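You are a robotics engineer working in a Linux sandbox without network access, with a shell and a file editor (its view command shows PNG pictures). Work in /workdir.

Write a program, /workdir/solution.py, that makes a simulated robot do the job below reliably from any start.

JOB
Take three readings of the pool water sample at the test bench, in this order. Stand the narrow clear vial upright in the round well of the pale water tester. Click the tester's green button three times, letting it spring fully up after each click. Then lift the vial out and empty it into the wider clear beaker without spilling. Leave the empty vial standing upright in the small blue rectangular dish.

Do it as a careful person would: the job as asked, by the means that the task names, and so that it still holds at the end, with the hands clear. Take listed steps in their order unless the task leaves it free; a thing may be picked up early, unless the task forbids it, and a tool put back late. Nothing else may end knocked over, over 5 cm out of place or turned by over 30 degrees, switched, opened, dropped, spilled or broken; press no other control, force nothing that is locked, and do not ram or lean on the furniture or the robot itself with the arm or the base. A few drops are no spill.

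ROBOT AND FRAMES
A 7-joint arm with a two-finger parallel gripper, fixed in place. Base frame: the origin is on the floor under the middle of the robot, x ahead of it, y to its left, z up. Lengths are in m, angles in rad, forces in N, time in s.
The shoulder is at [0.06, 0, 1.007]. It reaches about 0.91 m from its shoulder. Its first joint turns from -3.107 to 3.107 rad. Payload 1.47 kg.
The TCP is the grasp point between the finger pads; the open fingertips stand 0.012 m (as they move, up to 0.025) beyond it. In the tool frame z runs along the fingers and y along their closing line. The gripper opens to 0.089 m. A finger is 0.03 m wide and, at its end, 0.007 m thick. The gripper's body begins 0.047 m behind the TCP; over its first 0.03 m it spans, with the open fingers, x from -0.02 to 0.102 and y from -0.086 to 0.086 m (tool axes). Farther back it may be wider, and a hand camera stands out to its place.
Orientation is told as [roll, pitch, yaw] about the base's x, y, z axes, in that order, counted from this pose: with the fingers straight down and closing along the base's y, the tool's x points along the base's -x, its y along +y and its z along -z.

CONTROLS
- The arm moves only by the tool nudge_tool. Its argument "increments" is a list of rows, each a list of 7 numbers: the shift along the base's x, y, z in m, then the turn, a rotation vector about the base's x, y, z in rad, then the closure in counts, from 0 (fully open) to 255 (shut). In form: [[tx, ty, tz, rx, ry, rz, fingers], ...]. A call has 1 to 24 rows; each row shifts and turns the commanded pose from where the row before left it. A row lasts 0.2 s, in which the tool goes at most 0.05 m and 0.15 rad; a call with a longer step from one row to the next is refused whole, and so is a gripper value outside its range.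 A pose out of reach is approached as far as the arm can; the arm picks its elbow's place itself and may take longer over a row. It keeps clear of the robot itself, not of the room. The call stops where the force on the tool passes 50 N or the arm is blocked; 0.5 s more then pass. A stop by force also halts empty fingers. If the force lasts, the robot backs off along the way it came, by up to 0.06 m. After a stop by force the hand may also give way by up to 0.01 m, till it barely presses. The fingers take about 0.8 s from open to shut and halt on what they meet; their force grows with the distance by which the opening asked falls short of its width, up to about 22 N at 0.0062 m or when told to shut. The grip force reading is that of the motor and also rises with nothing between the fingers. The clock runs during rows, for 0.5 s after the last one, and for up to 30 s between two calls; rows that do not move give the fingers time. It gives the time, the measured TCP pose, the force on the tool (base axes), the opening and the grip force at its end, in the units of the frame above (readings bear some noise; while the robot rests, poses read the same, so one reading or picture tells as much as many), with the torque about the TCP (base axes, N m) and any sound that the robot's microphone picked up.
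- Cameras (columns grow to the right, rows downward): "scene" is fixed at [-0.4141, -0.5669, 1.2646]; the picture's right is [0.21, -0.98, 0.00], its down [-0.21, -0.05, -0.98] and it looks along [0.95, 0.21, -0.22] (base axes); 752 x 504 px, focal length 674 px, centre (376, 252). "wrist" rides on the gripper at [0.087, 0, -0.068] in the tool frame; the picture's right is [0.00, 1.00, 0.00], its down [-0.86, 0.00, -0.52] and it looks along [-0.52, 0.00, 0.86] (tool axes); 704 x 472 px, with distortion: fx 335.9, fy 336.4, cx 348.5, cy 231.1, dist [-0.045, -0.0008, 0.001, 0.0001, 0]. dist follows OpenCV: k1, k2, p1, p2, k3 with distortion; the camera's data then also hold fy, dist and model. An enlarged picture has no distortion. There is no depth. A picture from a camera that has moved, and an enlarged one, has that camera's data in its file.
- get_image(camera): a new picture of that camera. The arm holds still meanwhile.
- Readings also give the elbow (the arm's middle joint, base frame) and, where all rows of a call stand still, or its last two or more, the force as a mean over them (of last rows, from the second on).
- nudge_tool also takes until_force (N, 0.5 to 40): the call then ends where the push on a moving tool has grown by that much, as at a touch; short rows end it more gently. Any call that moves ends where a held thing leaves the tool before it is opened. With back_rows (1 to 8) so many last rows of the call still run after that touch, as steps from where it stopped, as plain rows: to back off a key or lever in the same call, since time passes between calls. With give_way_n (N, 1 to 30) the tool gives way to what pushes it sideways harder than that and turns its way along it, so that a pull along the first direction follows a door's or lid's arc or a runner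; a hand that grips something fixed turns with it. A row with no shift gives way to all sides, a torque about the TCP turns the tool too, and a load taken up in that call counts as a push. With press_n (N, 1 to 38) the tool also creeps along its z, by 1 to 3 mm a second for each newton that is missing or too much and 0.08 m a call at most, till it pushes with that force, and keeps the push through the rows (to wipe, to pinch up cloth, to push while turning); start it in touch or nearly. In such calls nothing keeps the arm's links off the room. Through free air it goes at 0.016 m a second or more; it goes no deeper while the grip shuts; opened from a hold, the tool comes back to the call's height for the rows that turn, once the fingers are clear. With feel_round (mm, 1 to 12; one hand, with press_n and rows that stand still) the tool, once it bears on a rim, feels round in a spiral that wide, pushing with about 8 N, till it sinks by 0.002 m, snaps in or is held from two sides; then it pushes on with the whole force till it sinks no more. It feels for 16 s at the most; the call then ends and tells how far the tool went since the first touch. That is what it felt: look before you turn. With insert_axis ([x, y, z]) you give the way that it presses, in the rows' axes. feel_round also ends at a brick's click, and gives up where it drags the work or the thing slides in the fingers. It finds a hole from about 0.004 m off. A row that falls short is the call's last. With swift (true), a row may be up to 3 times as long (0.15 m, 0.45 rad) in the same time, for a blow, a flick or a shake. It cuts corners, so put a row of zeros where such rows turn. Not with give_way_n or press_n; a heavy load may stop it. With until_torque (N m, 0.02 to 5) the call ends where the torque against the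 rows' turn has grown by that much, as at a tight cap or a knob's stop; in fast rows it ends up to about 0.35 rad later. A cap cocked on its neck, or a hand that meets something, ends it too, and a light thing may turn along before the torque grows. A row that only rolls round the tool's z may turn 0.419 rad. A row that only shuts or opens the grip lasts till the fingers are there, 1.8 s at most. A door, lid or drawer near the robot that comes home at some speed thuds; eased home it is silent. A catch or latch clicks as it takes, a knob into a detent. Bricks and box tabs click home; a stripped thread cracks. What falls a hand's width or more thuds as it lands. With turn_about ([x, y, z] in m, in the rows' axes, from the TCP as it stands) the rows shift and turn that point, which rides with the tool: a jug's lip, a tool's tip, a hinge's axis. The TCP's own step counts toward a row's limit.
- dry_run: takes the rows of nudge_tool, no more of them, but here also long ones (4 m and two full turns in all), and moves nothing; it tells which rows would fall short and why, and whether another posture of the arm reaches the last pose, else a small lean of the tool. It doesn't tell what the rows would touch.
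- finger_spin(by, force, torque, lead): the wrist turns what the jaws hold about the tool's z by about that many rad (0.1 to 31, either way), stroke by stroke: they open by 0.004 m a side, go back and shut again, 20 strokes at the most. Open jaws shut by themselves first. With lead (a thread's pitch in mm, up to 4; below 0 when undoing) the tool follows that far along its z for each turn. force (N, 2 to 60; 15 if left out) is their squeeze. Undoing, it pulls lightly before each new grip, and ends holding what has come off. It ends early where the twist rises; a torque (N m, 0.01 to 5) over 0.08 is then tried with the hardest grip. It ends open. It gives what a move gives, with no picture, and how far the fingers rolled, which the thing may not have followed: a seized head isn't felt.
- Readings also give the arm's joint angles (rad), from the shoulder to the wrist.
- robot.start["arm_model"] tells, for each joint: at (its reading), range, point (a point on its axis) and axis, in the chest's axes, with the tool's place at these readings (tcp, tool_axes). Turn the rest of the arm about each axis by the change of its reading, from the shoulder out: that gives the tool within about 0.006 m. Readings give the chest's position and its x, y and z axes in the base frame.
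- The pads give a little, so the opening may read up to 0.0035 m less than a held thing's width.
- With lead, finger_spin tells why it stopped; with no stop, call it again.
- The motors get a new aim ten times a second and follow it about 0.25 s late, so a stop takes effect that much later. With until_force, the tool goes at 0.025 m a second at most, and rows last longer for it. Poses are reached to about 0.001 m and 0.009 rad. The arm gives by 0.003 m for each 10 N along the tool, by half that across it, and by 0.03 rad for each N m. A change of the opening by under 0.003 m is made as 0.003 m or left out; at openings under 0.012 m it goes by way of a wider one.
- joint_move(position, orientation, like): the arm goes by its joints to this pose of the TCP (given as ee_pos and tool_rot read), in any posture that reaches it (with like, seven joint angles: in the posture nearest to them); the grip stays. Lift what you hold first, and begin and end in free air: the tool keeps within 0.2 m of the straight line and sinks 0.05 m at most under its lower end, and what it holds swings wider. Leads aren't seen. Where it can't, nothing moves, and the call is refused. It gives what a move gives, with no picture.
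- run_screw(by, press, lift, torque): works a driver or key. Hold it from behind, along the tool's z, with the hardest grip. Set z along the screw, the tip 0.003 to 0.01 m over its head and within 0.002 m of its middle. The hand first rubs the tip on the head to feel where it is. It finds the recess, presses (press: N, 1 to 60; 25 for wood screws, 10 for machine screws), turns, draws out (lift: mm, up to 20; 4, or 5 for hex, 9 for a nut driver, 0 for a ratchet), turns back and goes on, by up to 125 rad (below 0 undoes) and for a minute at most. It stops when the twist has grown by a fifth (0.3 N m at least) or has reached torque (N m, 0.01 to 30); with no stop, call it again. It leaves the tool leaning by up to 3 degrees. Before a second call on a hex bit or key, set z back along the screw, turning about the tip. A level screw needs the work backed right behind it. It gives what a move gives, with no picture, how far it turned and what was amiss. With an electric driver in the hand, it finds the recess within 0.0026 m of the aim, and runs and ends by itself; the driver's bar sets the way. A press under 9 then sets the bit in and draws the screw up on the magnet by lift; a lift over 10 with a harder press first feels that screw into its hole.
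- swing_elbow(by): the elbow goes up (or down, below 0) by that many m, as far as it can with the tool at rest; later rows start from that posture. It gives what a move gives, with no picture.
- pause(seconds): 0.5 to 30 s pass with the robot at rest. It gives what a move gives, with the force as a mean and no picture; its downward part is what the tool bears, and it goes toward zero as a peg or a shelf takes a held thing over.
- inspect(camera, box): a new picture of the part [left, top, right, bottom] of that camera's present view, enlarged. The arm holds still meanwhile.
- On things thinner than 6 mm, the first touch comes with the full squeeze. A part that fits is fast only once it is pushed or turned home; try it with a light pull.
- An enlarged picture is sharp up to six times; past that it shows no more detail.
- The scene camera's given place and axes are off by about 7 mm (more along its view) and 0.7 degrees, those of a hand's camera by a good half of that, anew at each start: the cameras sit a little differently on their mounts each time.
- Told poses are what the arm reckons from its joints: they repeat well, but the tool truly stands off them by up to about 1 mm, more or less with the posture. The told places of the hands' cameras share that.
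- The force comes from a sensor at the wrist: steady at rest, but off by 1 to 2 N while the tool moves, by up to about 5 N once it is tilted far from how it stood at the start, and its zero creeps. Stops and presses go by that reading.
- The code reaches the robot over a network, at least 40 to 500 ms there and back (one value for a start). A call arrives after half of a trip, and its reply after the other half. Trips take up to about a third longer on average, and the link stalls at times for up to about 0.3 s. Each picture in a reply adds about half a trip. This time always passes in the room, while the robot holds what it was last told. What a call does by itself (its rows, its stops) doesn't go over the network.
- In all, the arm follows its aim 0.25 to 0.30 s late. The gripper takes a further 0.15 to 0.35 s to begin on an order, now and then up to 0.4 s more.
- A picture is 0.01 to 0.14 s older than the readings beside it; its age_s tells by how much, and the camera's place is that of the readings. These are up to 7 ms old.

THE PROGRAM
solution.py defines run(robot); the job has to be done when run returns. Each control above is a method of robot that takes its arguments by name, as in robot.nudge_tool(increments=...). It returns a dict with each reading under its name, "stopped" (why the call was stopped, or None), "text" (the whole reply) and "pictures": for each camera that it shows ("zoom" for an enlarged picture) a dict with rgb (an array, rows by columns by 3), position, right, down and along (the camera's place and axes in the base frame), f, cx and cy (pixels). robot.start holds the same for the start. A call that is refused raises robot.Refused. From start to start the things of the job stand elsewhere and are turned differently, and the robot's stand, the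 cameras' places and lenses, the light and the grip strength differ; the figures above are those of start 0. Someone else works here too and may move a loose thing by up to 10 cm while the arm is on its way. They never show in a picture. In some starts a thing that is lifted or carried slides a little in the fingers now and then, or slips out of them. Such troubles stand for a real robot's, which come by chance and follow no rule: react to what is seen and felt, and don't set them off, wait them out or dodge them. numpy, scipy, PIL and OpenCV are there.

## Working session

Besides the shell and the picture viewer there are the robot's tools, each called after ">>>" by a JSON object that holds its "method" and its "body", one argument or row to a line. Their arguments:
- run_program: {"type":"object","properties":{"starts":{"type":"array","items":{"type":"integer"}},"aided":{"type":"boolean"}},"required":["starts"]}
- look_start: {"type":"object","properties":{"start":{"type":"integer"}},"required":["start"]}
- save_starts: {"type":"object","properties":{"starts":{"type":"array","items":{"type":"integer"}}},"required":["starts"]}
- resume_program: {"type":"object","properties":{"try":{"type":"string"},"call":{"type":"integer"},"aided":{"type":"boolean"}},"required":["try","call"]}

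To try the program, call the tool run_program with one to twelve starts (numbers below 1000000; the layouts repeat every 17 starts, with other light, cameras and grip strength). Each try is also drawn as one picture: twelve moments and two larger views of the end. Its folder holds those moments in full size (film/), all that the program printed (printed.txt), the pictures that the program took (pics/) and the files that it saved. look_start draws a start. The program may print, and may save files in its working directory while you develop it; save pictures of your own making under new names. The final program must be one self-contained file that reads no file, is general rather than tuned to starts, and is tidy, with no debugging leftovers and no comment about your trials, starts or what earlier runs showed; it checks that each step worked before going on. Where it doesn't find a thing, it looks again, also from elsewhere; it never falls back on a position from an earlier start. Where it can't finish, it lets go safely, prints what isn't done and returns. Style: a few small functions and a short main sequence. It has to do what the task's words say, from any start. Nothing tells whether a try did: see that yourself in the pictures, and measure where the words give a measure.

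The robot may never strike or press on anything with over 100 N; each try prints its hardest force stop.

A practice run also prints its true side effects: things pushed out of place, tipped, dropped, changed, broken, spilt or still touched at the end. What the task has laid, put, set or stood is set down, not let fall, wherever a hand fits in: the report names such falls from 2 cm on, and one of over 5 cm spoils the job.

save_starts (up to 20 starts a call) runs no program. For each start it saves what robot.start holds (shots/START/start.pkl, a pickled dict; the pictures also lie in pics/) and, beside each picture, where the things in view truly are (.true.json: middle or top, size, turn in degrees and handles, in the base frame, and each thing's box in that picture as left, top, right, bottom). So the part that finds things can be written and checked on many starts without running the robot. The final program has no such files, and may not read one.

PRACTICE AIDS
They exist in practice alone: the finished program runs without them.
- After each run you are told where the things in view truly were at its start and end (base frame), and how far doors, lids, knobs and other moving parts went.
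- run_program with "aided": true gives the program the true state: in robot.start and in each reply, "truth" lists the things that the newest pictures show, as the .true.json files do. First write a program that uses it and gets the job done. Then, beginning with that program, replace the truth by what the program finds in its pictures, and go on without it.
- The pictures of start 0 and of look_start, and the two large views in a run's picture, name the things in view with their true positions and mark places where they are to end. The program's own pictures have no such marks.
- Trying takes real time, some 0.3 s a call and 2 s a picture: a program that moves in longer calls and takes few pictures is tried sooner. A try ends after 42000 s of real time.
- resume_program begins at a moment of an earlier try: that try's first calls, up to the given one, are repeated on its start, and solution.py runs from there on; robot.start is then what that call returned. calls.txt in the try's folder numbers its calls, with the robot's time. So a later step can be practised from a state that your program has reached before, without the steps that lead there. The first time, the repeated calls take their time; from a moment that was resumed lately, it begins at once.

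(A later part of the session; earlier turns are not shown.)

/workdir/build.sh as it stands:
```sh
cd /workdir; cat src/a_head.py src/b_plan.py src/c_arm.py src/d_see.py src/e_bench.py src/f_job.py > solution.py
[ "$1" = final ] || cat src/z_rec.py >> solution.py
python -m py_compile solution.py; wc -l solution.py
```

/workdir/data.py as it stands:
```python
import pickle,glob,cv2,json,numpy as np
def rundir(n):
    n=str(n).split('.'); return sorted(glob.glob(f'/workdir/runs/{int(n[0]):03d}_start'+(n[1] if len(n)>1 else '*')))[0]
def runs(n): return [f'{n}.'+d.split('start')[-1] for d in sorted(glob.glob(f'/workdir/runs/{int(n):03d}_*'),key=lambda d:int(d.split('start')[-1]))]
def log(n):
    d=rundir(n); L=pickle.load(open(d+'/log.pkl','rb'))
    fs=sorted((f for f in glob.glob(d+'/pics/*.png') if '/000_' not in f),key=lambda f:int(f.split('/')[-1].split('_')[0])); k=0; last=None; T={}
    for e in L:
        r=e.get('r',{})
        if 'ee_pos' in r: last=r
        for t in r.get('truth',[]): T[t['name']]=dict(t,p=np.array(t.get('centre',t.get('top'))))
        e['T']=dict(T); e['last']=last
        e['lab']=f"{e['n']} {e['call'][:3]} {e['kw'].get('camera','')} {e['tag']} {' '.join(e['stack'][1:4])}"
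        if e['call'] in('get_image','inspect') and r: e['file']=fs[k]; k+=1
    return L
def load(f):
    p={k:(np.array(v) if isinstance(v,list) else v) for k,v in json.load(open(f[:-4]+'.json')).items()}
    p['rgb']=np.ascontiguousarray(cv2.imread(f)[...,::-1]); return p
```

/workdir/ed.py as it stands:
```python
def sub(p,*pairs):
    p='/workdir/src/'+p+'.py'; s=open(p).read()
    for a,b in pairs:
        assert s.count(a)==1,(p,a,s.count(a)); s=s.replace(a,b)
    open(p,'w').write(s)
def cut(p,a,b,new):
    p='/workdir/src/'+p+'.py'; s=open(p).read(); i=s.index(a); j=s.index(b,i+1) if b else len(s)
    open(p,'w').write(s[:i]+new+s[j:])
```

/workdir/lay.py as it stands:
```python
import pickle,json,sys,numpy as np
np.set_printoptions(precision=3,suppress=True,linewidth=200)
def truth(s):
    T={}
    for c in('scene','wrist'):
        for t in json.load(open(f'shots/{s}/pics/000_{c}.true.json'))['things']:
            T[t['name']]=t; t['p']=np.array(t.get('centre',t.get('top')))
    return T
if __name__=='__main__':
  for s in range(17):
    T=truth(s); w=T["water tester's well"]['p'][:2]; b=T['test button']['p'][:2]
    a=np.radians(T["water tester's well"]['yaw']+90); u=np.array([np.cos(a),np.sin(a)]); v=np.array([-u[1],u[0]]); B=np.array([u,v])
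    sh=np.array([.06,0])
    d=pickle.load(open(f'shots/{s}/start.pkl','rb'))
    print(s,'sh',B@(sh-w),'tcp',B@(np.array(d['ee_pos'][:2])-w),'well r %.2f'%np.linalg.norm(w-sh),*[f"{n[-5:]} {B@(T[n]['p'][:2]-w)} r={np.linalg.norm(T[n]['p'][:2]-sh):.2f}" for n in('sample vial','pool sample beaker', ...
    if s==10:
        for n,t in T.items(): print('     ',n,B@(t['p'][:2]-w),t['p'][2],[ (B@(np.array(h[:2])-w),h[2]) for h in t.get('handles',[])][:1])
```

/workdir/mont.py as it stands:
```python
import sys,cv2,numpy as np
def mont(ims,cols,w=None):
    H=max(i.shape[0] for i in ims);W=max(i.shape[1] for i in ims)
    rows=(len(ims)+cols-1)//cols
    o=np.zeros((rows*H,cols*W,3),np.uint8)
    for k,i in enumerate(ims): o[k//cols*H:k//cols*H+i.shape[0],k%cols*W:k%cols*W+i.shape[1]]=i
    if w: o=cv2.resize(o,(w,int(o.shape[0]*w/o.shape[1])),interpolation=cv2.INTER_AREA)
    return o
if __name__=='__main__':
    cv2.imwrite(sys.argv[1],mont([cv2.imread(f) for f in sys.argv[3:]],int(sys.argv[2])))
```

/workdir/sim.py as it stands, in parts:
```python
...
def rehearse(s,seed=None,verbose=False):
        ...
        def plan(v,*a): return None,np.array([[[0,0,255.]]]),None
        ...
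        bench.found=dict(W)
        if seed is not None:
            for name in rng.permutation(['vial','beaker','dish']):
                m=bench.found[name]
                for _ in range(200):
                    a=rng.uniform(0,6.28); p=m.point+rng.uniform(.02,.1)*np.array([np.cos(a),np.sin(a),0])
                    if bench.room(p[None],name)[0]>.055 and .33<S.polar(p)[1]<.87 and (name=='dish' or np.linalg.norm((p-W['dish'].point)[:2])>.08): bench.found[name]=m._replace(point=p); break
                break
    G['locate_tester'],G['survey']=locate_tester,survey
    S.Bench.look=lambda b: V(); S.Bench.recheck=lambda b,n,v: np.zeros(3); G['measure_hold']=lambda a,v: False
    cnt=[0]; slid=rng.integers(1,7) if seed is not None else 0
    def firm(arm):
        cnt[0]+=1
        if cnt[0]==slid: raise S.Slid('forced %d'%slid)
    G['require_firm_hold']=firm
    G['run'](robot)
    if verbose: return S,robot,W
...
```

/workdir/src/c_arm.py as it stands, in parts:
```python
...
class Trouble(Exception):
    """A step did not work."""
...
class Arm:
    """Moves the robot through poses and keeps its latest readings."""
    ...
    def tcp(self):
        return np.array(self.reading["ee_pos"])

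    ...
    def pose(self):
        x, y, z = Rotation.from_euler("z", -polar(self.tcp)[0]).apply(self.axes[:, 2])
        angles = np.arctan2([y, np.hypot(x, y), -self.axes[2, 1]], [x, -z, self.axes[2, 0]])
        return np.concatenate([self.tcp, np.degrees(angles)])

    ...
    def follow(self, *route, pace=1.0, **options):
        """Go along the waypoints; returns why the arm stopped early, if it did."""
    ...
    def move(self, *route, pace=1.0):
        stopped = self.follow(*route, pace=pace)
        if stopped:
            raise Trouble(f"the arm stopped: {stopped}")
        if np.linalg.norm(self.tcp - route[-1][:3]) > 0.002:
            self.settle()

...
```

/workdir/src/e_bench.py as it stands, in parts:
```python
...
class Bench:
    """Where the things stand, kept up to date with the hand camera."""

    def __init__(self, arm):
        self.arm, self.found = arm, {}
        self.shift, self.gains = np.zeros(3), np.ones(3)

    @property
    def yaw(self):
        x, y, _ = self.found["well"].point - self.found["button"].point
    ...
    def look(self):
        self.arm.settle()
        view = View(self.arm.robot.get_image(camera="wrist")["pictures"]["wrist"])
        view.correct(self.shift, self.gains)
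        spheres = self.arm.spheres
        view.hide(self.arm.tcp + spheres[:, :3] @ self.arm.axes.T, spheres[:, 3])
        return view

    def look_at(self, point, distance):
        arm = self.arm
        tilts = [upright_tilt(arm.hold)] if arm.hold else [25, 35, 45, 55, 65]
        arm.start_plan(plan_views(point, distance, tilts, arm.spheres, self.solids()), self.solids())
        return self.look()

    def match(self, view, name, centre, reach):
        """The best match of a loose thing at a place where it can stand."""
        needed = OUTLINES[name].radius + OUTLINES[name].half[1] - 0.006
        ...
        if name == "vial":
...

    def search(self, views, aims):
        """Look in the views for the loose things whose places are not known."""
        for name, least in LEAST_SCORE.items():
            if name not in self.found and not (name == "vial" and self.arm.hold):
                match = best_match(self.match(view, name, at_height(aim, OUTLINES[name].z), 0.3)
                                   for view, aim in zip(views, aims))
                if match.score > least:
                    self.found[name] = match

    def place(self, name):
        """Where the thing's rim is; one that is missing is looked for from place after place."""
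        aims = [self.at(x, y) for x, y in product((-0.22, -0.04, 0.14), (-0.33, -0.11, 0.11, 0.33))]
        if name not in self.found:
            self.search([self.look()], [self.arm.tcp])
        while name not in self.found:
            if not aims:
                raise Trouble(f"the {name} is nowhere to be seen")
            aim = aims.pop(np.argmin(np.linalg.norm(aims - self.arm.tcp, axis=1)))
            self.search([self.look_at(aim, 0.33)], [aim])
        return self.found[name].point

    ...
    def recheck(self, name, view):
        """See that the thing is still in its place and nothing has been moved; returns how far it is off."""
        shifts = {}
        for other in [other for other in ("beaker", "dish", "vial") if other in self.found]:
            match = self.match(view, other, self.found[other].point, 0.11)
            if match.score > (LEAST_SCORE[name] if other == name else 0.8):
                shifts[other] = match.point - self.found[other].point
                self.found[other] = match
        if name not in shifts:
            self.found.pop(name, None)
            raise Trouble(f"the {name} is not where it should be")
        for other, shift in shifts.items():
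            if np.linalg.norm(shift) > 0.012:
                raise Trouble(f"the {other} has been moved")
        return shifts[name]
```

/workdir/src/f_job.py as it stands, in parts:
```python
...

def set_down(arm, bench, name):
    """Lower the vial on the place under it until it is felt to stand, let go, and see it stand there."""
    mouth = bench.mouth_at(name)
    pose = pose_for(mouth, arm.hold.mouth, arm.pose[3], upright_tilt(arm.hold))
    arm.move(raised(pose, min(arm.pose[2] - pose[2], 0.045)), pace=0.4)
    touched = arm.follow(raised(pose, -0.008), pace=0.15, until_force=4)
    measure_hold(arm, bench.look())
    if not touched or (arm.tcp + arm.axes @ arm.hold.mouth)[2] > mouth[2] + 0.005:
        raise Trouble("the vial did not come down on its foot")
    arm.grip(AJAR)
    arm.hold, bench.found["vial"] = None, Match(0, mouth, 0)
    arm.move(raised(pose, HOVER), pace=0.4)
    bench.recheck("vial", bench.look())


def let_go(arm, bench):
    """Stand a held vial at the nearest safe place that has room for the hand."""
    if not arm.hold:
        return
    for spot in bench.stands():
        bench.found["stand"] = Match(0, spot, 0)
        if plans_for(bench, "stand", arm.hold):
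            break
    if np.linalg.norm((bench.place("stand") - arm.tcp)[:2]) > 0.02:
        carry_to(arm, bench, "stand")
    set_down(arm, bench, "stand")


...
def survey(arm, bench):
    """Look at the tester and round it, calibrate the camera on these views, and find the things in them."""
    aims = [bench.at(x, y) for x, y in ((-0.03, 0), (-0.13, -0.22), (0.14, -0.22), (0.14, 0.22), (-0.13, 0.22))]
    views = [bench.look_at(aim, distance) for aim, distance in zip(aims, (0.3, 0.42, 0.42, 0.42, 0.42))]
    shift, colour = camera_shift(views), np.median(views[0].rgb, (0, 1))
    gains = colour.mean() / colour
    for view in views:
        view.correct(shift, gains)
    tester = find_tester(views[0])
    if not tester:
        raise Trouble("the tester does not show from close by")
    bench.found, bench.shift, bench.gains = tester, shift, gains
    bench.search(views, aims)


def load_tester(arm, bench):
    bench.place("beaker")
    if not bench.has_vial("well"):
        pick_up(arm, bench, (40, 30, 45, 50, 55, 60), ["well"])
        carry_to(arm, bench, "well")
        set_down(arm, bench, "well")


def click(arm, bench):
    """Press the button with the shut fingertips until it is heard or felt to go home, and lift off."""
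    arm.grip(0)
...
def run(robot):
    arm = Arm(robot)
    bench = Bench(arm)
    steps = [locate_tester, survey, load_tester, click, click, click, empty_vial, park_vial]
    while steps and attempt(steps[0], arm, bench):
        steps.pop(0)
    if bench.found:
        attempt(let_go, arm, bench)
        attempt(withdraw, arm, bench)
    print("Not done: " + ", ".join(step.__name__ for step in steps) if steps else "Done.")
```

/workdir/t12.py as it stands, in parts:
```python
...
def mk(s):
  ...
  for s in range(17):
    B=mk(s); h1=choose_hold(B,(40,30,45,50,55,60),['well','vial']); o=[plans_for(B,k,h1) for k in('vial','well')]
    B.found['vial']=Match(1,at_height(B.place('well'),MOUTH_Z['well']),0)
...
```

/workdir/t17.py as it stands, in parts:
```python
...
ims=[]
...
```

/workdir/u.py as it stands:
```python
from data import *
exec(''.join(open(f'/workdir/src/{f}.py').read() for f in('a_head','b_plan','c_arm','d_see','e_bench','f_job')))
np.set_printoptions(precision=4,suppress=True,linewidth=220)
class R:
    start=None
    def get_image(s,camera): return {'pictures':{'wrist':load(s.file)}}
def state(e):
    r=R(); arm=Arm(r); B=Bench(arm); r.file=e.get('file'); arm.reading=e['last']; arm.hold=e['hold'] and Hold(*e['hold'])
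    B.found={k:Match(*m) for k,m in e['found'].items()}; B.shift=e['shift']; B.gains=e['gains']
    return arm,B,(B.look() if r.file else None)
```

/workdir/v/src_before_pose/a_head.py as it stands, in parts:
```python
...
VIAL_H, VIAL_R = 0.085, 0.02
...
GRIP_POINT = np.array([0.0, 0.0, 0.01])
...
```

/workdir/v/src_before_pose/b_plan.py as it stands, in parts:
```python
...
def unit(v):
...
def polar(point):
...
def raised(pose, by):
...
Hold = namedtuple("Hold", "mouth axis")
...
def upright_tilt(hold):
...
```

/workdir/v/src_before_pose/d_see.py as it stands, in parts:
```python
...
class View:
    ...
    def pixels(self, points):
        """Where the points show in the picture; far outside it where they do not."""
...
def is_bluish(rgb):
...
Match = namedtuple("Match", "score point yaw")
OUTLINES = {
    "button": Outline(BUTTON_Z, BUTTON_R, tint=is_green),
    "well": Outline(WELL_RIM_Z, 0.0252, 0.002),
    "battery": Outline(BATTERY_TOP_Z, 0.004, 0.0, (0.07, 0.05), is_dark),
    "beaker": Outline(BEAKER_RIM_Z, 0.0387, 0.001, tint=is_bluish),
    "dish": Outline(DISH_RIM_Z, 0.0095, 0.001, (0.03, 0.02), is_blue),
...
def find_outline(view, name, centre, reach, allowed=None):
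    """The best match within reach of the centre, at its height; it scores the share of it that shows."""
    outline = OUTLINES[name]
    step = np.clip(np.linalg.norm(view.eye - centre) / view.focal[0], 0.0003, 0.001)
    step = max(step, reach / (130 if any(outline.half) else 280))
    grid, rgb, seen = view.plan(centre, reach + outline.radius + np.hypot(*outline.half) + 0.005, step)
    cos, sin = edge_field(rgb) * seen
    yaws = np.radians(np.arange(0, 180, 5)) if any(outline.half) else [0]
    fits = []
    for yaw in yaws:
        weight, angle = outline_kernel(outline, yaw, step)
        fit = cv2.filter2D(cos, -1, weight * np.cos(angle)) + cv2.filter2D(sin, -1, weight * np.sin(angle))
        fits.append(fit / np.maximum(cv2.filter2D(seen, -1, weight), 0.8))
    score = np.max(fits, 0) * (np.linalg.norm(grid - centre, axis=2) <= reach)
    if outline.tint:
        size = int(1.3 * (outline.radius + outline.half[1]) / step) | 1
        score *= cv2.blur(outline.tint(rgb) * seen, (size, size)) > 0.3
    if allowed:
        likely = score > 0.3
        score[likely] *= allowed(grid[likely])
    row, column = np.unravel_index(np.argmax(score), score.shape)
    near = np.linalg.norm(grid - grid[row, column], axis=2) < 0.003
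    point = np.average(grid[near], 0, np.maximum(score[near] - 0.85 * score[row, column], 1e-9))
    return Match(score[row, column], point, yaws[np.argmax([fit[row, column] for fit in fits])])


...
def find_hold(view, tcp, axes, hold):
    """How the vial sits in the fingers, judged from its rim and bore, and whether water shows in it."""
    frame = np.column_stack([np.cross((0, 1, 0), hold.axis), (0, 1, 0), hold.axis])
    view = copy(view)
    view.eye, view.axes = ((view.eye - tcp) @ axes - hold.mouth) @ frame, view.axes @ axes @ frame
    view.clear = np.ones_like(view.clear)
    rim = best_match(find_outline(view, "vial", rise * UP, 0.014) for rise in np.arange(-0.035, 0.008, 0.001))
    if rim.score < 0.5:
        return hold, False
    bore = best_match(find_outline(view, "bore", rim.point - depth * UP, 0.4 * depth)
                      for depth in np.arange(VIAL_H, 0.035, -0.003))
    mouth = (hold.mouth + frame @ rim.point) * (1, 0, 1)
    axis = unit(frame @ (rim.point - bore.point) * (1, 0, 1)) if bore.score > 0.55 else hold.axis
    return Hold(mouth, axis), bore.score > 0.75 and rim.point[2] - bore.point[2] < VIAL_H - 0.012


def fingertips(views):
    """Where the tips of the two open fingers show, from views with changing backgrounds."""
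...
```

View /workdir/v/a.png

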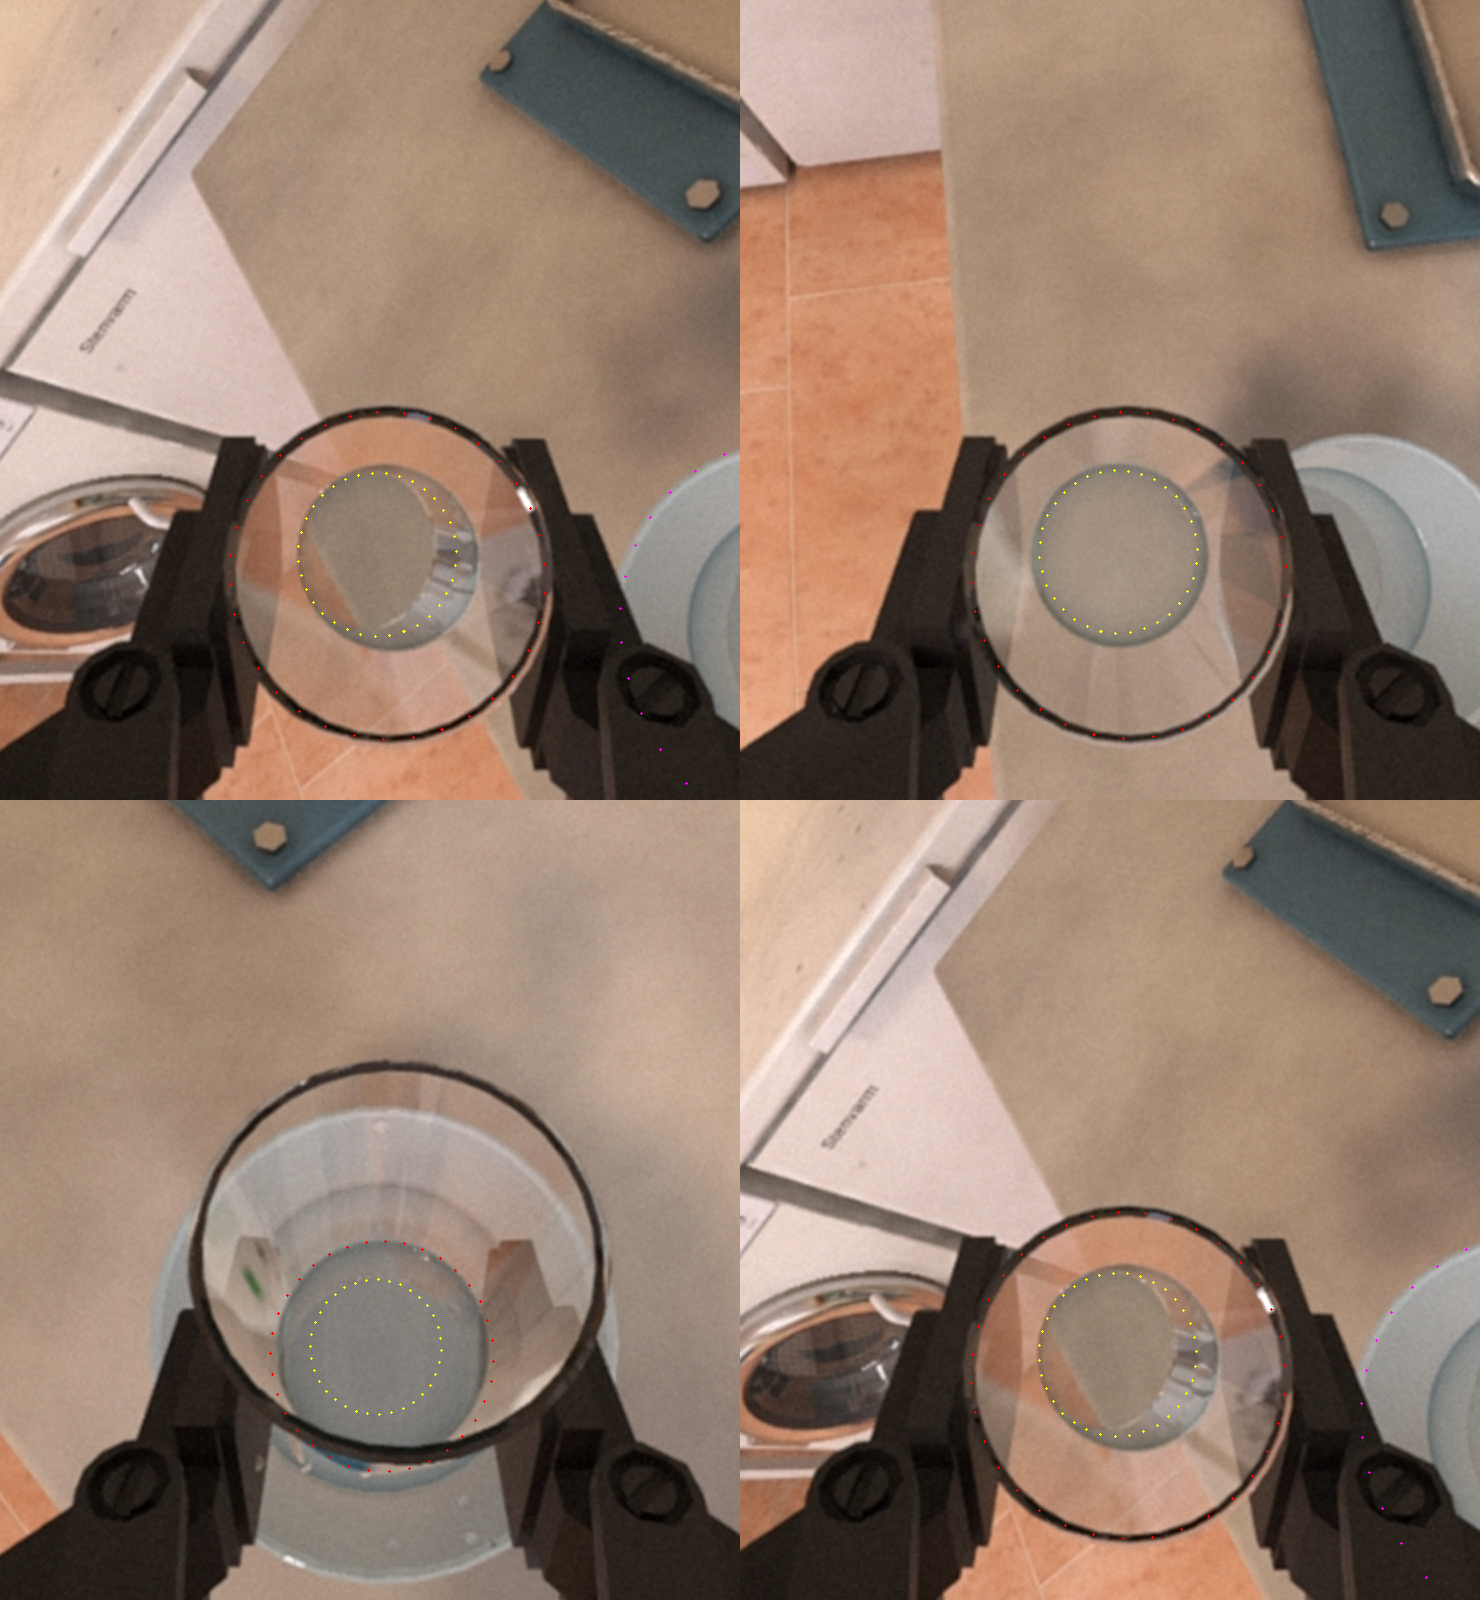

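```bash
cd /workdir && cat > t18.py <<'E'
from u import *
import sys
Arm.settle=lambda s:None
for k in sys.argv[1].split(','):
  for n in runs(k):
    o=[]
    for e in log(n):
        if 'file' in e and e['stack'][2]=='empty_vial' and 'beaker' in e['found'] and abs(e['pose'][5])>30 and len(o)<2:
            arm,B,v=state(e); p=B.found['beaker'].point; m=B.match(v,'beaker',p,.11)
            old=OUTLINES['beaker']; OUTLINES['beaker']=old._replace(tint=None); m2=B.match(v,'beaker',p,.11); OUTLINES['beaker']=old
            _,rgb,seen=v.plan(m2.point,.025,.001); t=np.linspace(0,6.28,60); px=v.pixels(m2.point+.0387*np.c_[np.cos(t),np.sin(t),0*t]).astype(np.float32)
            vis=cv2.remap(v.clear,px[None],None,cv2.INTER_NEAREST).mean()
            o.append('%d: %.2f %.2f d%.0f vis %.2f tint %.2f b/r %.2f sw%.0f'%(e['n'],m.score,m2.score,np.linalg.norm(m2.point-p)*1e3,vis,(is_bluish(rgb)*seen).mean(),np.median((rgb[...,2]/rgb[...,0])[seen>0]),e['pose'][3]))
    print(n,*o)
E
python t18.py 8,10,16
```

```text
8.119
8.120
8.121
8.123
8.124
8.125
8.127
8.128
10.124
10.129
10.130
10.131
10.132
10.133
10.134
10.135
16.153
16.154
16.155
16.156
16.157
16.158
16.159
16.160
16.161
```

```bash
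cd /workdir && sed -i "s/e\['stack'\]\[2\]/e['stack'][1]/" t18.py && python t18.py 8,10,16
```

```text
8.119 71: 0.84 0.84 d1 vis 0.77 tint 1.00 b/r 1.29 sw21
8.120 71: 0.81 0.81 d1 vis 1.00 tint 1.00 b/r 1.26 sw44
8.121 71: 0.87 0.87 d0 vis 1.00 tint 1.00 b/r 1.25 sw44
8.123 71: 0.88 0.88 d1 vis 1.00 tint 1.00 b/r 1.30 sw-45
8.124
8.125 71: 0.92 0.92 d1 vis 0.90 tint 1.00 b/r 1.26 sw33
8.127 71: 0.87 0.87 d0 vis 1.00 tint 1.00 b/r 1.29 sw45
8.128 71: 0.95 0.95 d2 vis 1.00 tint 1.00 b/r 1.29 sw43
10.124 88: 0.94 0.94 d1 vis 1.00 tint 0.99 b/r 1.21 sw44
10.129 87: 0.90 0.90 d2 vis 1.00 tint 1.00 b/r 1.29 sw44
10.130 86: 0.91 0.91 d2 vis 1.00 tint 1.00 b/r 1.22 sw44
10.131 86: 0.94 0.94 d1 vis 0.93 tint 1.00 b/r 1.22 sw8
10.132 86: 0.88 0.88 d2 vis 1.00 tint 1.00 b/r 1.30 sw-32
10.133 87: 0.91 0.91 d1 vis 1.00 tint 1.00 b/r 1.27 sw45
10.134 103: 0.86 0.86 d3 vis 1.00 tint 1.00 b/r 1.24 sw44
10.135 86: 0.87 0.87 d2 vis 1.00 tint 0.95 b/r 1.20 sw45
16.153 86: 0.82 0.82 d1 vis 0.83 tint 1.00 b/r 1.26 sw20
16.154
16.155 87: 0.91 0.91 d1 vis 1.00 tint 1.00 b/r 1.22 sw44
16.156
16.157 108: 0.87 0.87 d1 vis 1.00 tint 1.00 b/r 1.30 sw44
16.158 86: 0.90 0.90 d2 vis 1.00 tint 0.97 b/r 1.19 sw44
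16.159 86: 0.48 0.48 d2 vis 0.47 tint 0.85 b/r 1.26 sw32 95: 0.49 0.49 d2 vis 0.45 tint 0.89 b/r 1.26 sw32
16.160 87: 0.93 0.93 d3 vis 1.00 tint 1.00 b/r 1.28 sw44
16.161 95: 0.88 0.88 d0 vis 1.00 tint 1.00 b/r 1.27 sw-45
```

```bash
cd /workdir && cat > t19.py <<'E'
from u import *
from mont import mont
import sys
ims=[];Arm.settle=lambda s:None
for a in sys.argv[1:]:
    n,c=a.split(':'); e=log(n)[int(c)-1]; arm,B,v=state(e); im=cv2.imread(e['file'])
    im[cv2.morphologyEx(v.clear,cv2.MORPH_GRADIENT,None)>0]=(0,0,255); cv2.putText(im,a,(3,14),0,.5,(0,255,255)); ims.append(im)
cv2.imwrite('v/a.png',mont(ims,2))
E
python t19.py 16.159:86 16.159:90 16.153:86 8.125:71
```

```text
(no output)
```

View /workdir/v/a.png

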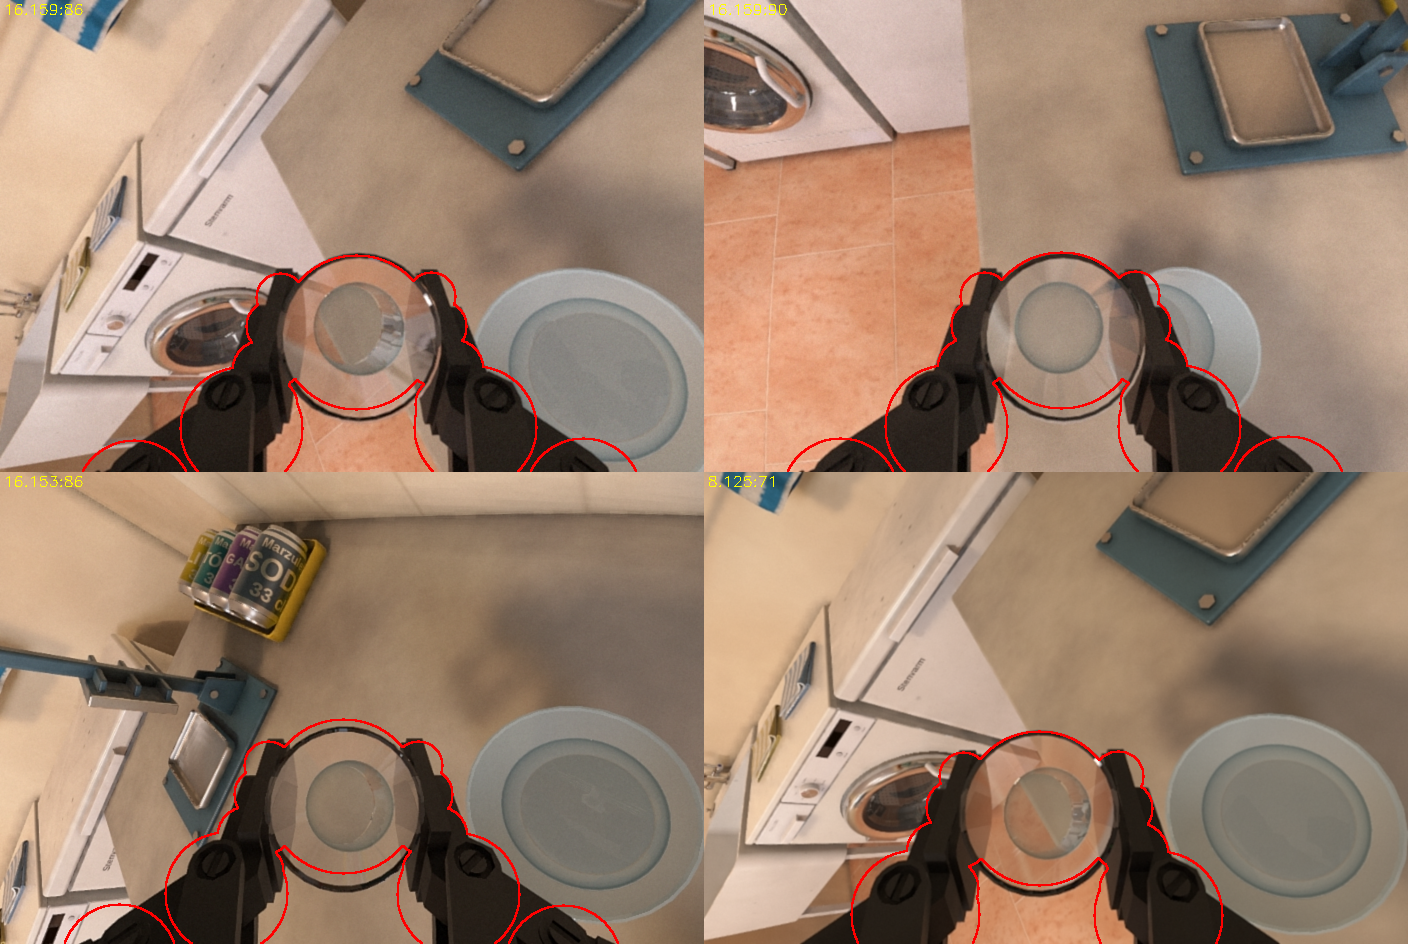

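```bash
cd /workdir && cat > t20.py <<'E'
from u import *
from lay import truth
import sys
for k in sys.argv[1].split(','):
  o=[]
  for n in runs(k):
    e=[e for e in log(n) if e.get('found')][-1]; T=truth(int(n.split('.')[1])%17); w=T["water tester's well"]['p']; R=Rotation.from_euler('z',-polar(w)[0])
    o.append('%s %s %s'%(n,*[(R.apply(e['found'][a][1]-T[b]['p'])[:2]*1e3).round(1) for a,b in(('well',"water tester's well"),('button','test button'))]))
  print(' | '.join(o))
E
python t20.py 8,10,16
```

```text
8.119 [-0.9  0. ] [ 0.1 -0.4] | 8.120 [ 0.8 -0.5] [1.6 0.9] | 8.121 [-0.2 -1.1] [0.5 0. ] | 8.123 [-1.6 -0.5] [-0.7 -0.5] | 8.124 [-0.2  0. ] [ 1.6 -0.8] | 8.125 [-0.1  2.3] [0.5 1.5] | 8.127 [-0.5 -1.6] [0.7 0.1] | 8.128 [ 0.6 -0.7] [1.2 0.9]
10.124 [-0.2 -0.3] [ 1.8 -1.2] | 10.129 [1.1 0.5] [1.7 1.7] | 10.130 [-0.8 -1.3] [ 0.7 -0.7] | 10.131 [-2.2  1.1] [-0.1  1.4] | 10.132 [-1.6 -0.3] [-0.2 -0.2] | 10.133 [ 0.5 -1.4] [ 1.5 -0.8] | 10.134 [0.8 1.5] [0.5 1. ] | 10.135 [-0.4 -0.7] [ 0.9 -0.4]
16.153 [-1.5  0.3] [-0.3 -0.4] | 16.154 [-2.1 -1.2] [-0.9 -0. ] | 16.155 [ 0.3 -0.7] [0.9 1. ] | 16.156 [-0.6 -0.8] [0.4 0.4] | 16.157 [ 0.  -2.7] [ 0.8 -1.6] | 16.158 [0.1 1. ] [0.4 0. ] | 16.159 [-0.6 -1.3] [ 0.9 -0.3] | 16.160 [-0.8 -1. ] [ 1.  -0.8] | 16.161 [-0.7 -0.9] [0.3 0.7]
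```

```bash
cd /workdir && python - <<'E'
from ed import *
sub('d_see',
('''    """The best match within reach of the centre, at its height; it scores the share of it that shows."""''',
 '''    """The best match within reach of the centre, at its height; near the centre it may be half hidden."""'''),
('''    fits = []
''','''    off = np.linalg.norm(grid - centre, axis=2)
    fits = []
'''),
('''cv2.filter2D(seen, -1, weight), 0.8))''','''cv2.filter2D(seen, -1, weight), np.where(off < 0.01, 0.5, 0.8)))'''),
('''(np.linalg.norm(grid - centre, axis=2) <= reach)''','''(off <= reach)'''),
('np.arange(-0.035, 0.008, 0.001)','np.arange(-0.045, 0.018, 0.001)'),
('''    mouth = (hold.mouth + frame @ rim.point) * (1, 0, 1)
    axis = unit(frame @ (rim.point - bore.point) * (1, 0, 1)) if bore.score > 0.55 else hold.axis
    return Hold(mouth, axis), bore.score > 0.75 and rim.point[2] - bore.point[2] < VIAL_H - 0.012
''','''    axis = unit(frame @ (rim.point - bore.point) * (1, 0, 1))
    turned = bore.score > 0.7 and axis @ hold.axis < np.cos(np.radians(3))
    water = bore.score > 0.75 and rim.point[2] - bore.point[2] < VIAL_H - 0.012
    return Hold((hold.mouth + frame @ rim.point) * (1, 0, 1), axis if turned else hold.axis), water
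'''))
sub('e_bench',
('''    """Where the things stand, kept up to date with the hand camera."""''','''    """Where the things were last seen; one that has gone missing from there has a score of 0."""'''),
('''    def search(self, views, aims):''','''    def knows(self, name):
        return name in self.found and self.found[name].score > 0

    def search(self, views, aims):'''),
('''            if name not in self.found and not (name''','''            if not self.knows(name) and not (name'''),
('''        if name not in self.found:
            self.search([self.look()]''','''        if not self.knows(name):
            self.search([self.look()]'''),
('''        while name not in self.found:''','''        while not self.knows(name):'''),
('''        for other in [other for other in ("beaker", "dish", "vial") if other in self.found]:''','''        for other in sorted(self.found.keys() & {"beaker", "dish", "vial"}):'''),
('''            self.found.pop(name, None)
''','''            self.found[name] = self.found[name]._replace(score=0)
'''))
sub('f_job',('Match(0, spot, 0)','Match(1, spot, 0)'),('Match(0, mouth, 0)','Match(1, mouth, 0)'),('(40, 30, 45, 50, 55, 60)','(40, 45, 50, 55, 60)'),
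('''    bench.search(views, aims)

''','''    bench.search(views, aims)


def measure_well(arm, bench):
    """Refine the tester's place from close by, since the vial has little play in the well."""
    well = bench.place("well")
    match = find_outline(bench.look_at(well, 0.18), "well", well, 0.008)
    if match.score < 0.55:
        raise Trouble("the well does not show")
    for name in ("well", "button"):
        bench.found[name] = match._replace(point=bench.place(name) + match.point - well)

'''),
('[locate_tester, survey, load_tester,','[locate_tester, survey, measure_well, load_tester,'),
('''def set_down(arm, bench, name):
    """Lower the vial on the place under it until it is felt to stand, let go, and see it stand there."""''','''def lower(arm, pose):
    """Go down to the pose until a touch is felt, and return whether one was; on a rim, try beside it."""
    for shift in 0.003 * np.array([(0, 0), (1, 0), (0, 1), (-1, 0), (0, -1)]):
        aim = pose + np.pad(shift, (0, 4))
        arm.move(raised(aim, np.clip(arm.tcp[2] - aim[2] + 0.005, 0.005, 0.045)), pace=0.4)
        touched = arm.follow(raised(aim, -0.008), pace=0.15, until_force=4)
        if arm.tcp[2] < aim[2] + 0.02:
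            return bool(touched)
    return False


def set_down(arm, bench, name):
    """Lower the vial on the place under it until it is felt to stand, let go, and see it stand there."""'''),
('''    arm.move(raised(pose, min(arm.pose[2] - pose[2], 0.045)), pace=0.4)
    touched = arm.follow(raised(pose, -0.008), pace=0.15, until_force=4)
''','''    touched = lower(arm, pose)
'''))
E
sed -i 's/(40,30,45,50,55,60)/(40,45,50,55,60)/' t12.py
sed -i "s/    G\['locate_tester'\],G\['survey'\]=locate_tester,survey/    G['locate_tester'],G['survey']=locate_tester,survey; G['find_outline']=lambda v,n,p,r: S.Match(1,p,0)/" sim.py
export OMP_NUM_THREADS=1 OPENBLAS_NUM_THREADS=1; sh build.sh final; python t12.py; python sim.py | tail -22 | cut -c1-170
cat > t21.py <<'E'
from u import *
import sys
Arm.settle=lambda s:None
rec=[]; _b=best_match
def best_match(m): r=_b(m); rec.append(r); return r
for k in sys.argv[1].split(','):
  for n in (runs(k) if '.' not in k else [k]):
    o=[]; h0=None
    for e in log(n):
        if not e.get('hold'): h0=None; continue
        h0=h0 or Hold(*e['hold'])
        if 'file' in e and len(o)<10:
            arm,B,v=state(e); rec.clear(); h,w=find_hold(v,arm.tcp,arm.axes,h0); d=rec[0].point-rec[-1].point
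            o.append('%d:%.0f/%.0f r%.2f b%.2f %+.0f%s'%(e['n'],(h.mouth-GRIP_POINT)@h.axis*1e3,upright_tilt(h),rec[0].score,rec[-1].score,np.degrees(np.arctan2(d[0],d[2])),'W'*int(w))); h0=h
    print(n,' | '.join(o).replace('0.','.'))
E
python t21.py 16,10.124,8.124,10.134
```

```text
956 solution.py
0 45 50 [(4, 24, 12), (13, 23, -24), (13, 21, -36), (8, 18, 20), (8, 20, 49)] beaker room 0.009
1 40 45 [(12, 23, 24), (13, 21, 24), (13, 18, 36), (13, 25, 44), (11, 23, 24)] beaker room 0.011
2 40 50 [(4, 18, 76), (13, 21, -24), (13, 17, -36), (14, 25, 44), (6, 19, 61)] beaker room 0.011
3 40 55 [(13, 22, -24), (13, 21, -24), (13, 17, -36), (7, 19, -19), (9, 21, 36)] beaker room 0.010
4 40 50 [(6, 20, 49), (13, 23, 24), (13, 21, 36), (12, 20, 44), (4, 18, 61)] beaker room 0.011
5 40 45 [(5, 25, 0), (13, 23, -24), (13, 21, -36), (14, 25, 44), (7, 25, 0)] beaker room 0.011
6 45 45 [(7, 21, 36), (5, 25, 0), (5, 25, 0), (10, 24, 32), (13, 21, 36)] beaker room 0.007
7 40 45 [(9, 25, 0), (13, 23, -24), (13, 21, -36), (14, 25, 43), (10, 21, 37)] beaker room 0.011
8 40 50 [(13, 21, 36), (13, 23, 24), (13, 20, 36), (12, 20, -44), (13, 20, 49)] beaker room 0.011
9 40 45 [(6, 20, 49), (11, 24, 12), (11, 23, 24), (14, 25, 42), (11, 23, 24)] beaker room 0.011
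10 40 45 [(8, 25, 0), (13, 23, 24), (12, 21, 36), (11, 24, 44), (7, 25, 0)] beaker room 0.011
11 40 50 [(13, 21, 36), (13, 21, -24), (13, 19, -36), (14, 24, 44), (6, 19, -61)] beaker room 0.011
12 40 50 [(11, 25, 0), (13, 24, -12), (13, 21, -36), (6, 13, -8), (11, 23, -24)] beaker room 0.009
13 40 55 [(10, 23, 24), (13, 23, 24), (13, 19, 36), (7, 19, -32), (9, 23, 24)] beaker room 0.010
14 40 50 [(13, 21, 36), (13, 21, -24), (13, 17, -36), (12, 25, 44), (13, 20, 49)] beaker room 0.011
15 40 50 [(13, 21, -36), (13, 23, -24), (13, 21, -36), (14, 25, 43), (4, 18, 76)] beaker room 0.011
16 40 45 [(13, 21, 36), (9, 24, -12), (11, 24, -12), (12, 25, 44), (13, 21, 36)] beaker room 0.011
1 None t100 rest((0.048), 'start_plan<look_at') full((0.062), 'lower<set_down') way0.048 room0.12 q357 [0.32 1.47 1.67] ['Done.']
2 None t107 rest((0.06), 'start_plan<empty_vial') full((0.057), 'start_plan<empty_vial') way0.07 room0.163 q357 [0.68 1.41 2.02] ['Done.']
3 None t102 rest((0.066), 'lower<set_down') full((0.066), 'lower<set_down') way0.043 room0.115 q357 [1.23 1.49 1.96] ['Done.']
4 None t103 rest((0.073), 'lower<set_down') full((0.073), 'lower<set_down') way0.074 room0.095 q357 [0.63 1.44 1.97] ['Done.']
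5 None t99 rest((0.063), 'start_plan<look_at') full((0.059), 'start_plan<empty_vial') way0.063 room0.111 q357 [0.47 1.32 1.48] ['Done.']
6 None t101 rest((0.061), 'start_plan<look_at') full((0.063), 'start_plan<empty_vial') way0.058 room0.129 q357 [0.76 1.14 1.68] ['Done.']
7 None t102 rest((0.06), 'start_plan<empty_vial') full((0.058), 'start_plan<empty_vial') way0.068 room0.093 q357 [0.84 1.61 1.45] ['Done.']
8 None t101 rest((0.068), 'grip<set_down') full((0.043), 'start_plan<empty_vial') way0.068 room0.091 q357 [2.67 1.35 1.92] ['Done.']
9 None t100 rest((0.048), 'start_plan<look_at') full((0.077), 'pick_up<empty_vial') way0.048 room0.089 q357 [0.32 1.49 1.73] ['Done.']
10 None t101 rest((0.066), 'grip<set_down') full((0.066), 'grip<set_down') way0.046 room0.096 q357 [0.96 1.29 1.49] ['Done.']
11 None t106 rest((0.061), 'lower<set_down') full((0.043), 'start_plan<empty_vial') way0.062 room0.118 q357 [1.34 1.58 1.85] ['Done.']
12 None t100 rest((0.049), 'empty_vial<one') full((0.049), 'empty_vial') way0.049 room0.106 q357 [0.85 1.08 1.92] ['Done.']
13 None t104 rest((0.066), 'empty_vial<one') full((0.039), 'start_plan<empty_vial') way0.046 room0.073 q357 [1.09 1.45 1.93] ['Done.']
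14 None t105 rest((0.059), 'start_plan<empty_vial') full((0.059), 'start_plan<empty_vial') way0.037 room0.096 q357 [1.37 1.45 1.83] ['Done.']
15 None t102 rest((0.067), 'start_plan<empty_vial') full((0.057), 'start_plan<empty_vial') way0.071 room0.163 q357 [0.71 1.43 2.1 ] ['Done.']
16 None t100 rest((0.068), 'start_plan<look_at') full((0.073), 'empty_vial') way0.063 room0.133 q357 [0.49 1.23 1.76] ['Done.']
rest [48. 48. 59. 61.]
full [39.  42.2 52.  59. ]
way [37.  41.8 48.  58. ]
room [ 73.   85.8  95.  106. ]
q [[1.28 0.9  0.84 2.59 1.43 1.25 1.85]
 [2.25 1.08 1.63 2.73 1.59 1.36 2.09]] done 17 17Traceback (most recent call last):
  File "/workdir/t21.py", line 13, in <module>
    arm,B,v=state(e); rec.clear(); h,w=find_hold(v,arm.tcp,arm.axes,h0); d=rec[0].point-rec[-1].point
                                                                           ~~~^^^
IndexError: list index out of range
```

```bash
cd /workdir && sed -i 's/^for k in sys.argv/import u; u.best_match=best_match\nfor k in sys.argv/' t21.py && python t21.py 16,10.124,8.124,10.134
```

```text
16.153 39:26/45 r.89 b.95 -0W | 43:26/45 r.88 b.96 -0 | 47:27/45 r.87 b.95 -0 | 81:27/50 r.89 b.96 -0 | 86:26/50 r.86 b.90 +2W | 94:25/50 r.80 b.61 +2 | 98:26/50 r.80 b.71 +2 | 102:26/50 r.78 b.95 +2 | 107:26/50 r.74 b.96 +2
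16.154 39:10/30 r.84 b.73 +2 | 43:10/26 r.84 b.72 +4 | 61:27/30 r.85 b.64 +1 | 65:27/30 r.80 b.64 +3 | 69:27/30 r.79 b.66 +2 | 74:27/30 r.80 b.65 +4 | 78:27/30 r.79 b.66 +2 | 83:27/30 r.80 b.67 +4 | 87:27/30 r.79 b.67 +2 | 92:27/30 r.80 b.65 +3
16.155 39:29/30 r.91 b.70 +2 | 43:28/30 r.85 b.69 +2 | 47:28/30 r.85 b.71 +2 | 81:28/50 r.86 b.95 +0 | 87:28/50 r.89 b.90 +1W | 95:28/50 r.78 b.44 -10 | 100:28/50 r.78 b.62 +0 | 104:28/50 r.80 b.89 +0 | 108:28/50 r.75 b.91 +0
16.156 39:28/38 r.92 b.71 -8 | 43:26/38 r.84 b.57 +10 | 47:27/29 r.84 b.71 +9 | 52:29/29 r.84 b.67 +1 | 56:30/29 r.84 b.67 -0 | 61:29/29 r.84 b.68 +1 | 65:29/29 r.84 b.68 -0 | 70:29/29 r.84 b.68 +1 | 74:29/29 r.84 b.68 -1 | 79:29/29 r.84 b.69 -9
16.157 39:-14/35 r.90 b.80 -5 | 43:-16/35 r.92 b.81 +1W | 61:28/35 r.88 b.79 -5 | 65:27/35 r.85 b.66 +6 | 69:27/28 r.84 b.73 +6 | 103:27/50 r.84 b.93 +0 | 108:27/50 r.85 b.88 +1W | 116:27/50 r.75 b.48 -9 | 121:27/50 r.70 b.51 +0 | 125:27/50 r.74 b.92 +0
16.158 39:28/40 r.86 b.86 -0W | 43:28/40 r.88 b.91 -0 | 47:28/40 r.83 b.87 -0 | 81:27/45 r.86 b.87 -0 | 86:28/45 r.85 b.86 +0W | 94:28/45 r.77 b.57 -0 | 98:28/45 r.80 b.53 -0 | 102:27/45 r.74 b.89 -0 | 106:27/45 r.71 b.90 -0
16.159 39:28/45 r.86 b.89 +0W | 43:28/45 r.86 b.94 -0 | 47:28/45 r.83 b.92 -0 | 81:27/45 r.84 b.95 -0 | 86:28/45 r.85 b.78 -1W | 90:28/45 r.87 b.88 -0W | 95:28/45 r.84 b.79 -1W | 99:28/45 r.87 b.87 -0W | 104:28/45 r.85 b.79 -1W | 108:28/45 r.86 b.88 -0W
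16.160 39:28/40 r.89 b.92 -1W | 43:28/40 r.89 b.91 -0 | 47:28/40 r.85 b.87 -1 | 81:27/45 r.90 b.93 -0 | 87:27/45 r.91 b.83 +0W | 95:27/45 r.79 b.50 +0 | 99:27/45 r.82 b.80 +0 | 103:27/45 r.83 b.87 +1 | 107:26/45 r.80 b.82 +1
16.161 39:28/30 r.85 b.70 +2 | 43:28/30 r.82 b.65 +3 | 47:28/30 r.82 b.67 +1 | 52:28/30 r.83 b.64 +3 | 56:28/30 r.85 b.68 +1 | 90:28/50 r.85 b.92 -0 | 95:27/50 r.85 b.85 +0W | 103:28/50 r.82 b.67 -0 | 108:28/50 r.81 b.58 -0 | 112:28/50 r.81 b.94 -0
10.124 39:26/40 r.89 b.90 -0W | 43:26/40 r.89 b.90 -0 | 47:25/40 r.84 b.86 -0 | 82:26/50 r.83 b.83 +1 | 88:26/50 r.87 b.88 +1W | 96:27/50 r.80 b.48 +1 | 100:26/50 r.81 b.71 +1 | 104:26/50 r.78 b.96 +1 | 108:26/50 r.79 b.97 +1
8.124 30:22/40 r.89 b.91 -1W | 33:21/40 r.88 b.91 -0W | 67:-2/50 r.87 b.84 +0
10.134 56:29/40 r.87 b.85 -0W | 60:29/40 r.86 b.93 -1 | 64:28/40 r.80 b.92 -1 | 98:29/50 r.89 b.95 -0 | 103:27/50 r.87 b.88 +1W | 111:29/50 r.78 b.44 -17 | 115:29/50 r.78 b.49 +8 | 119:29/43 r.73 b.83 +7 | 123:30/43 r.75 b.82 +0
```

```bash
cd /workdir && python t17.py 10.134:103 10.134:115 10.134:119 10.134:123
```

```text
10.134:103 mouth [19.8171  0.     -8.4053] prev [22.2473 -0.     -8.6027] 50.46928270180702 world [0.3093 0.5265 1.0598] well [0.5949 0.3217 0.928 ]
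10.134:115 mouth [ 18.3817   0.     -13.1061] prev [ 20.0232   0.     -11.2172] 49.00926402273491 world [0.3031 0.0494 1.0369] well [0.5949 0.3217 0.928 ]
10.134:119 mouth [ 18.292    0.     -13.2093] prev [ 18.3817   0.     -13.1061] 42.65917432712502 world [0.3178 0.1809 1.0289] well [0.5949 0.3217 0.928 ]
10.134:123 mouth [ 18.323    0.     -13.1808] prev [ 18.292    0.     -13.2094] 42.65917432437521 world [0.3174 0.181  0.9708] well [0.5949 0.3217 0.928 ]
```

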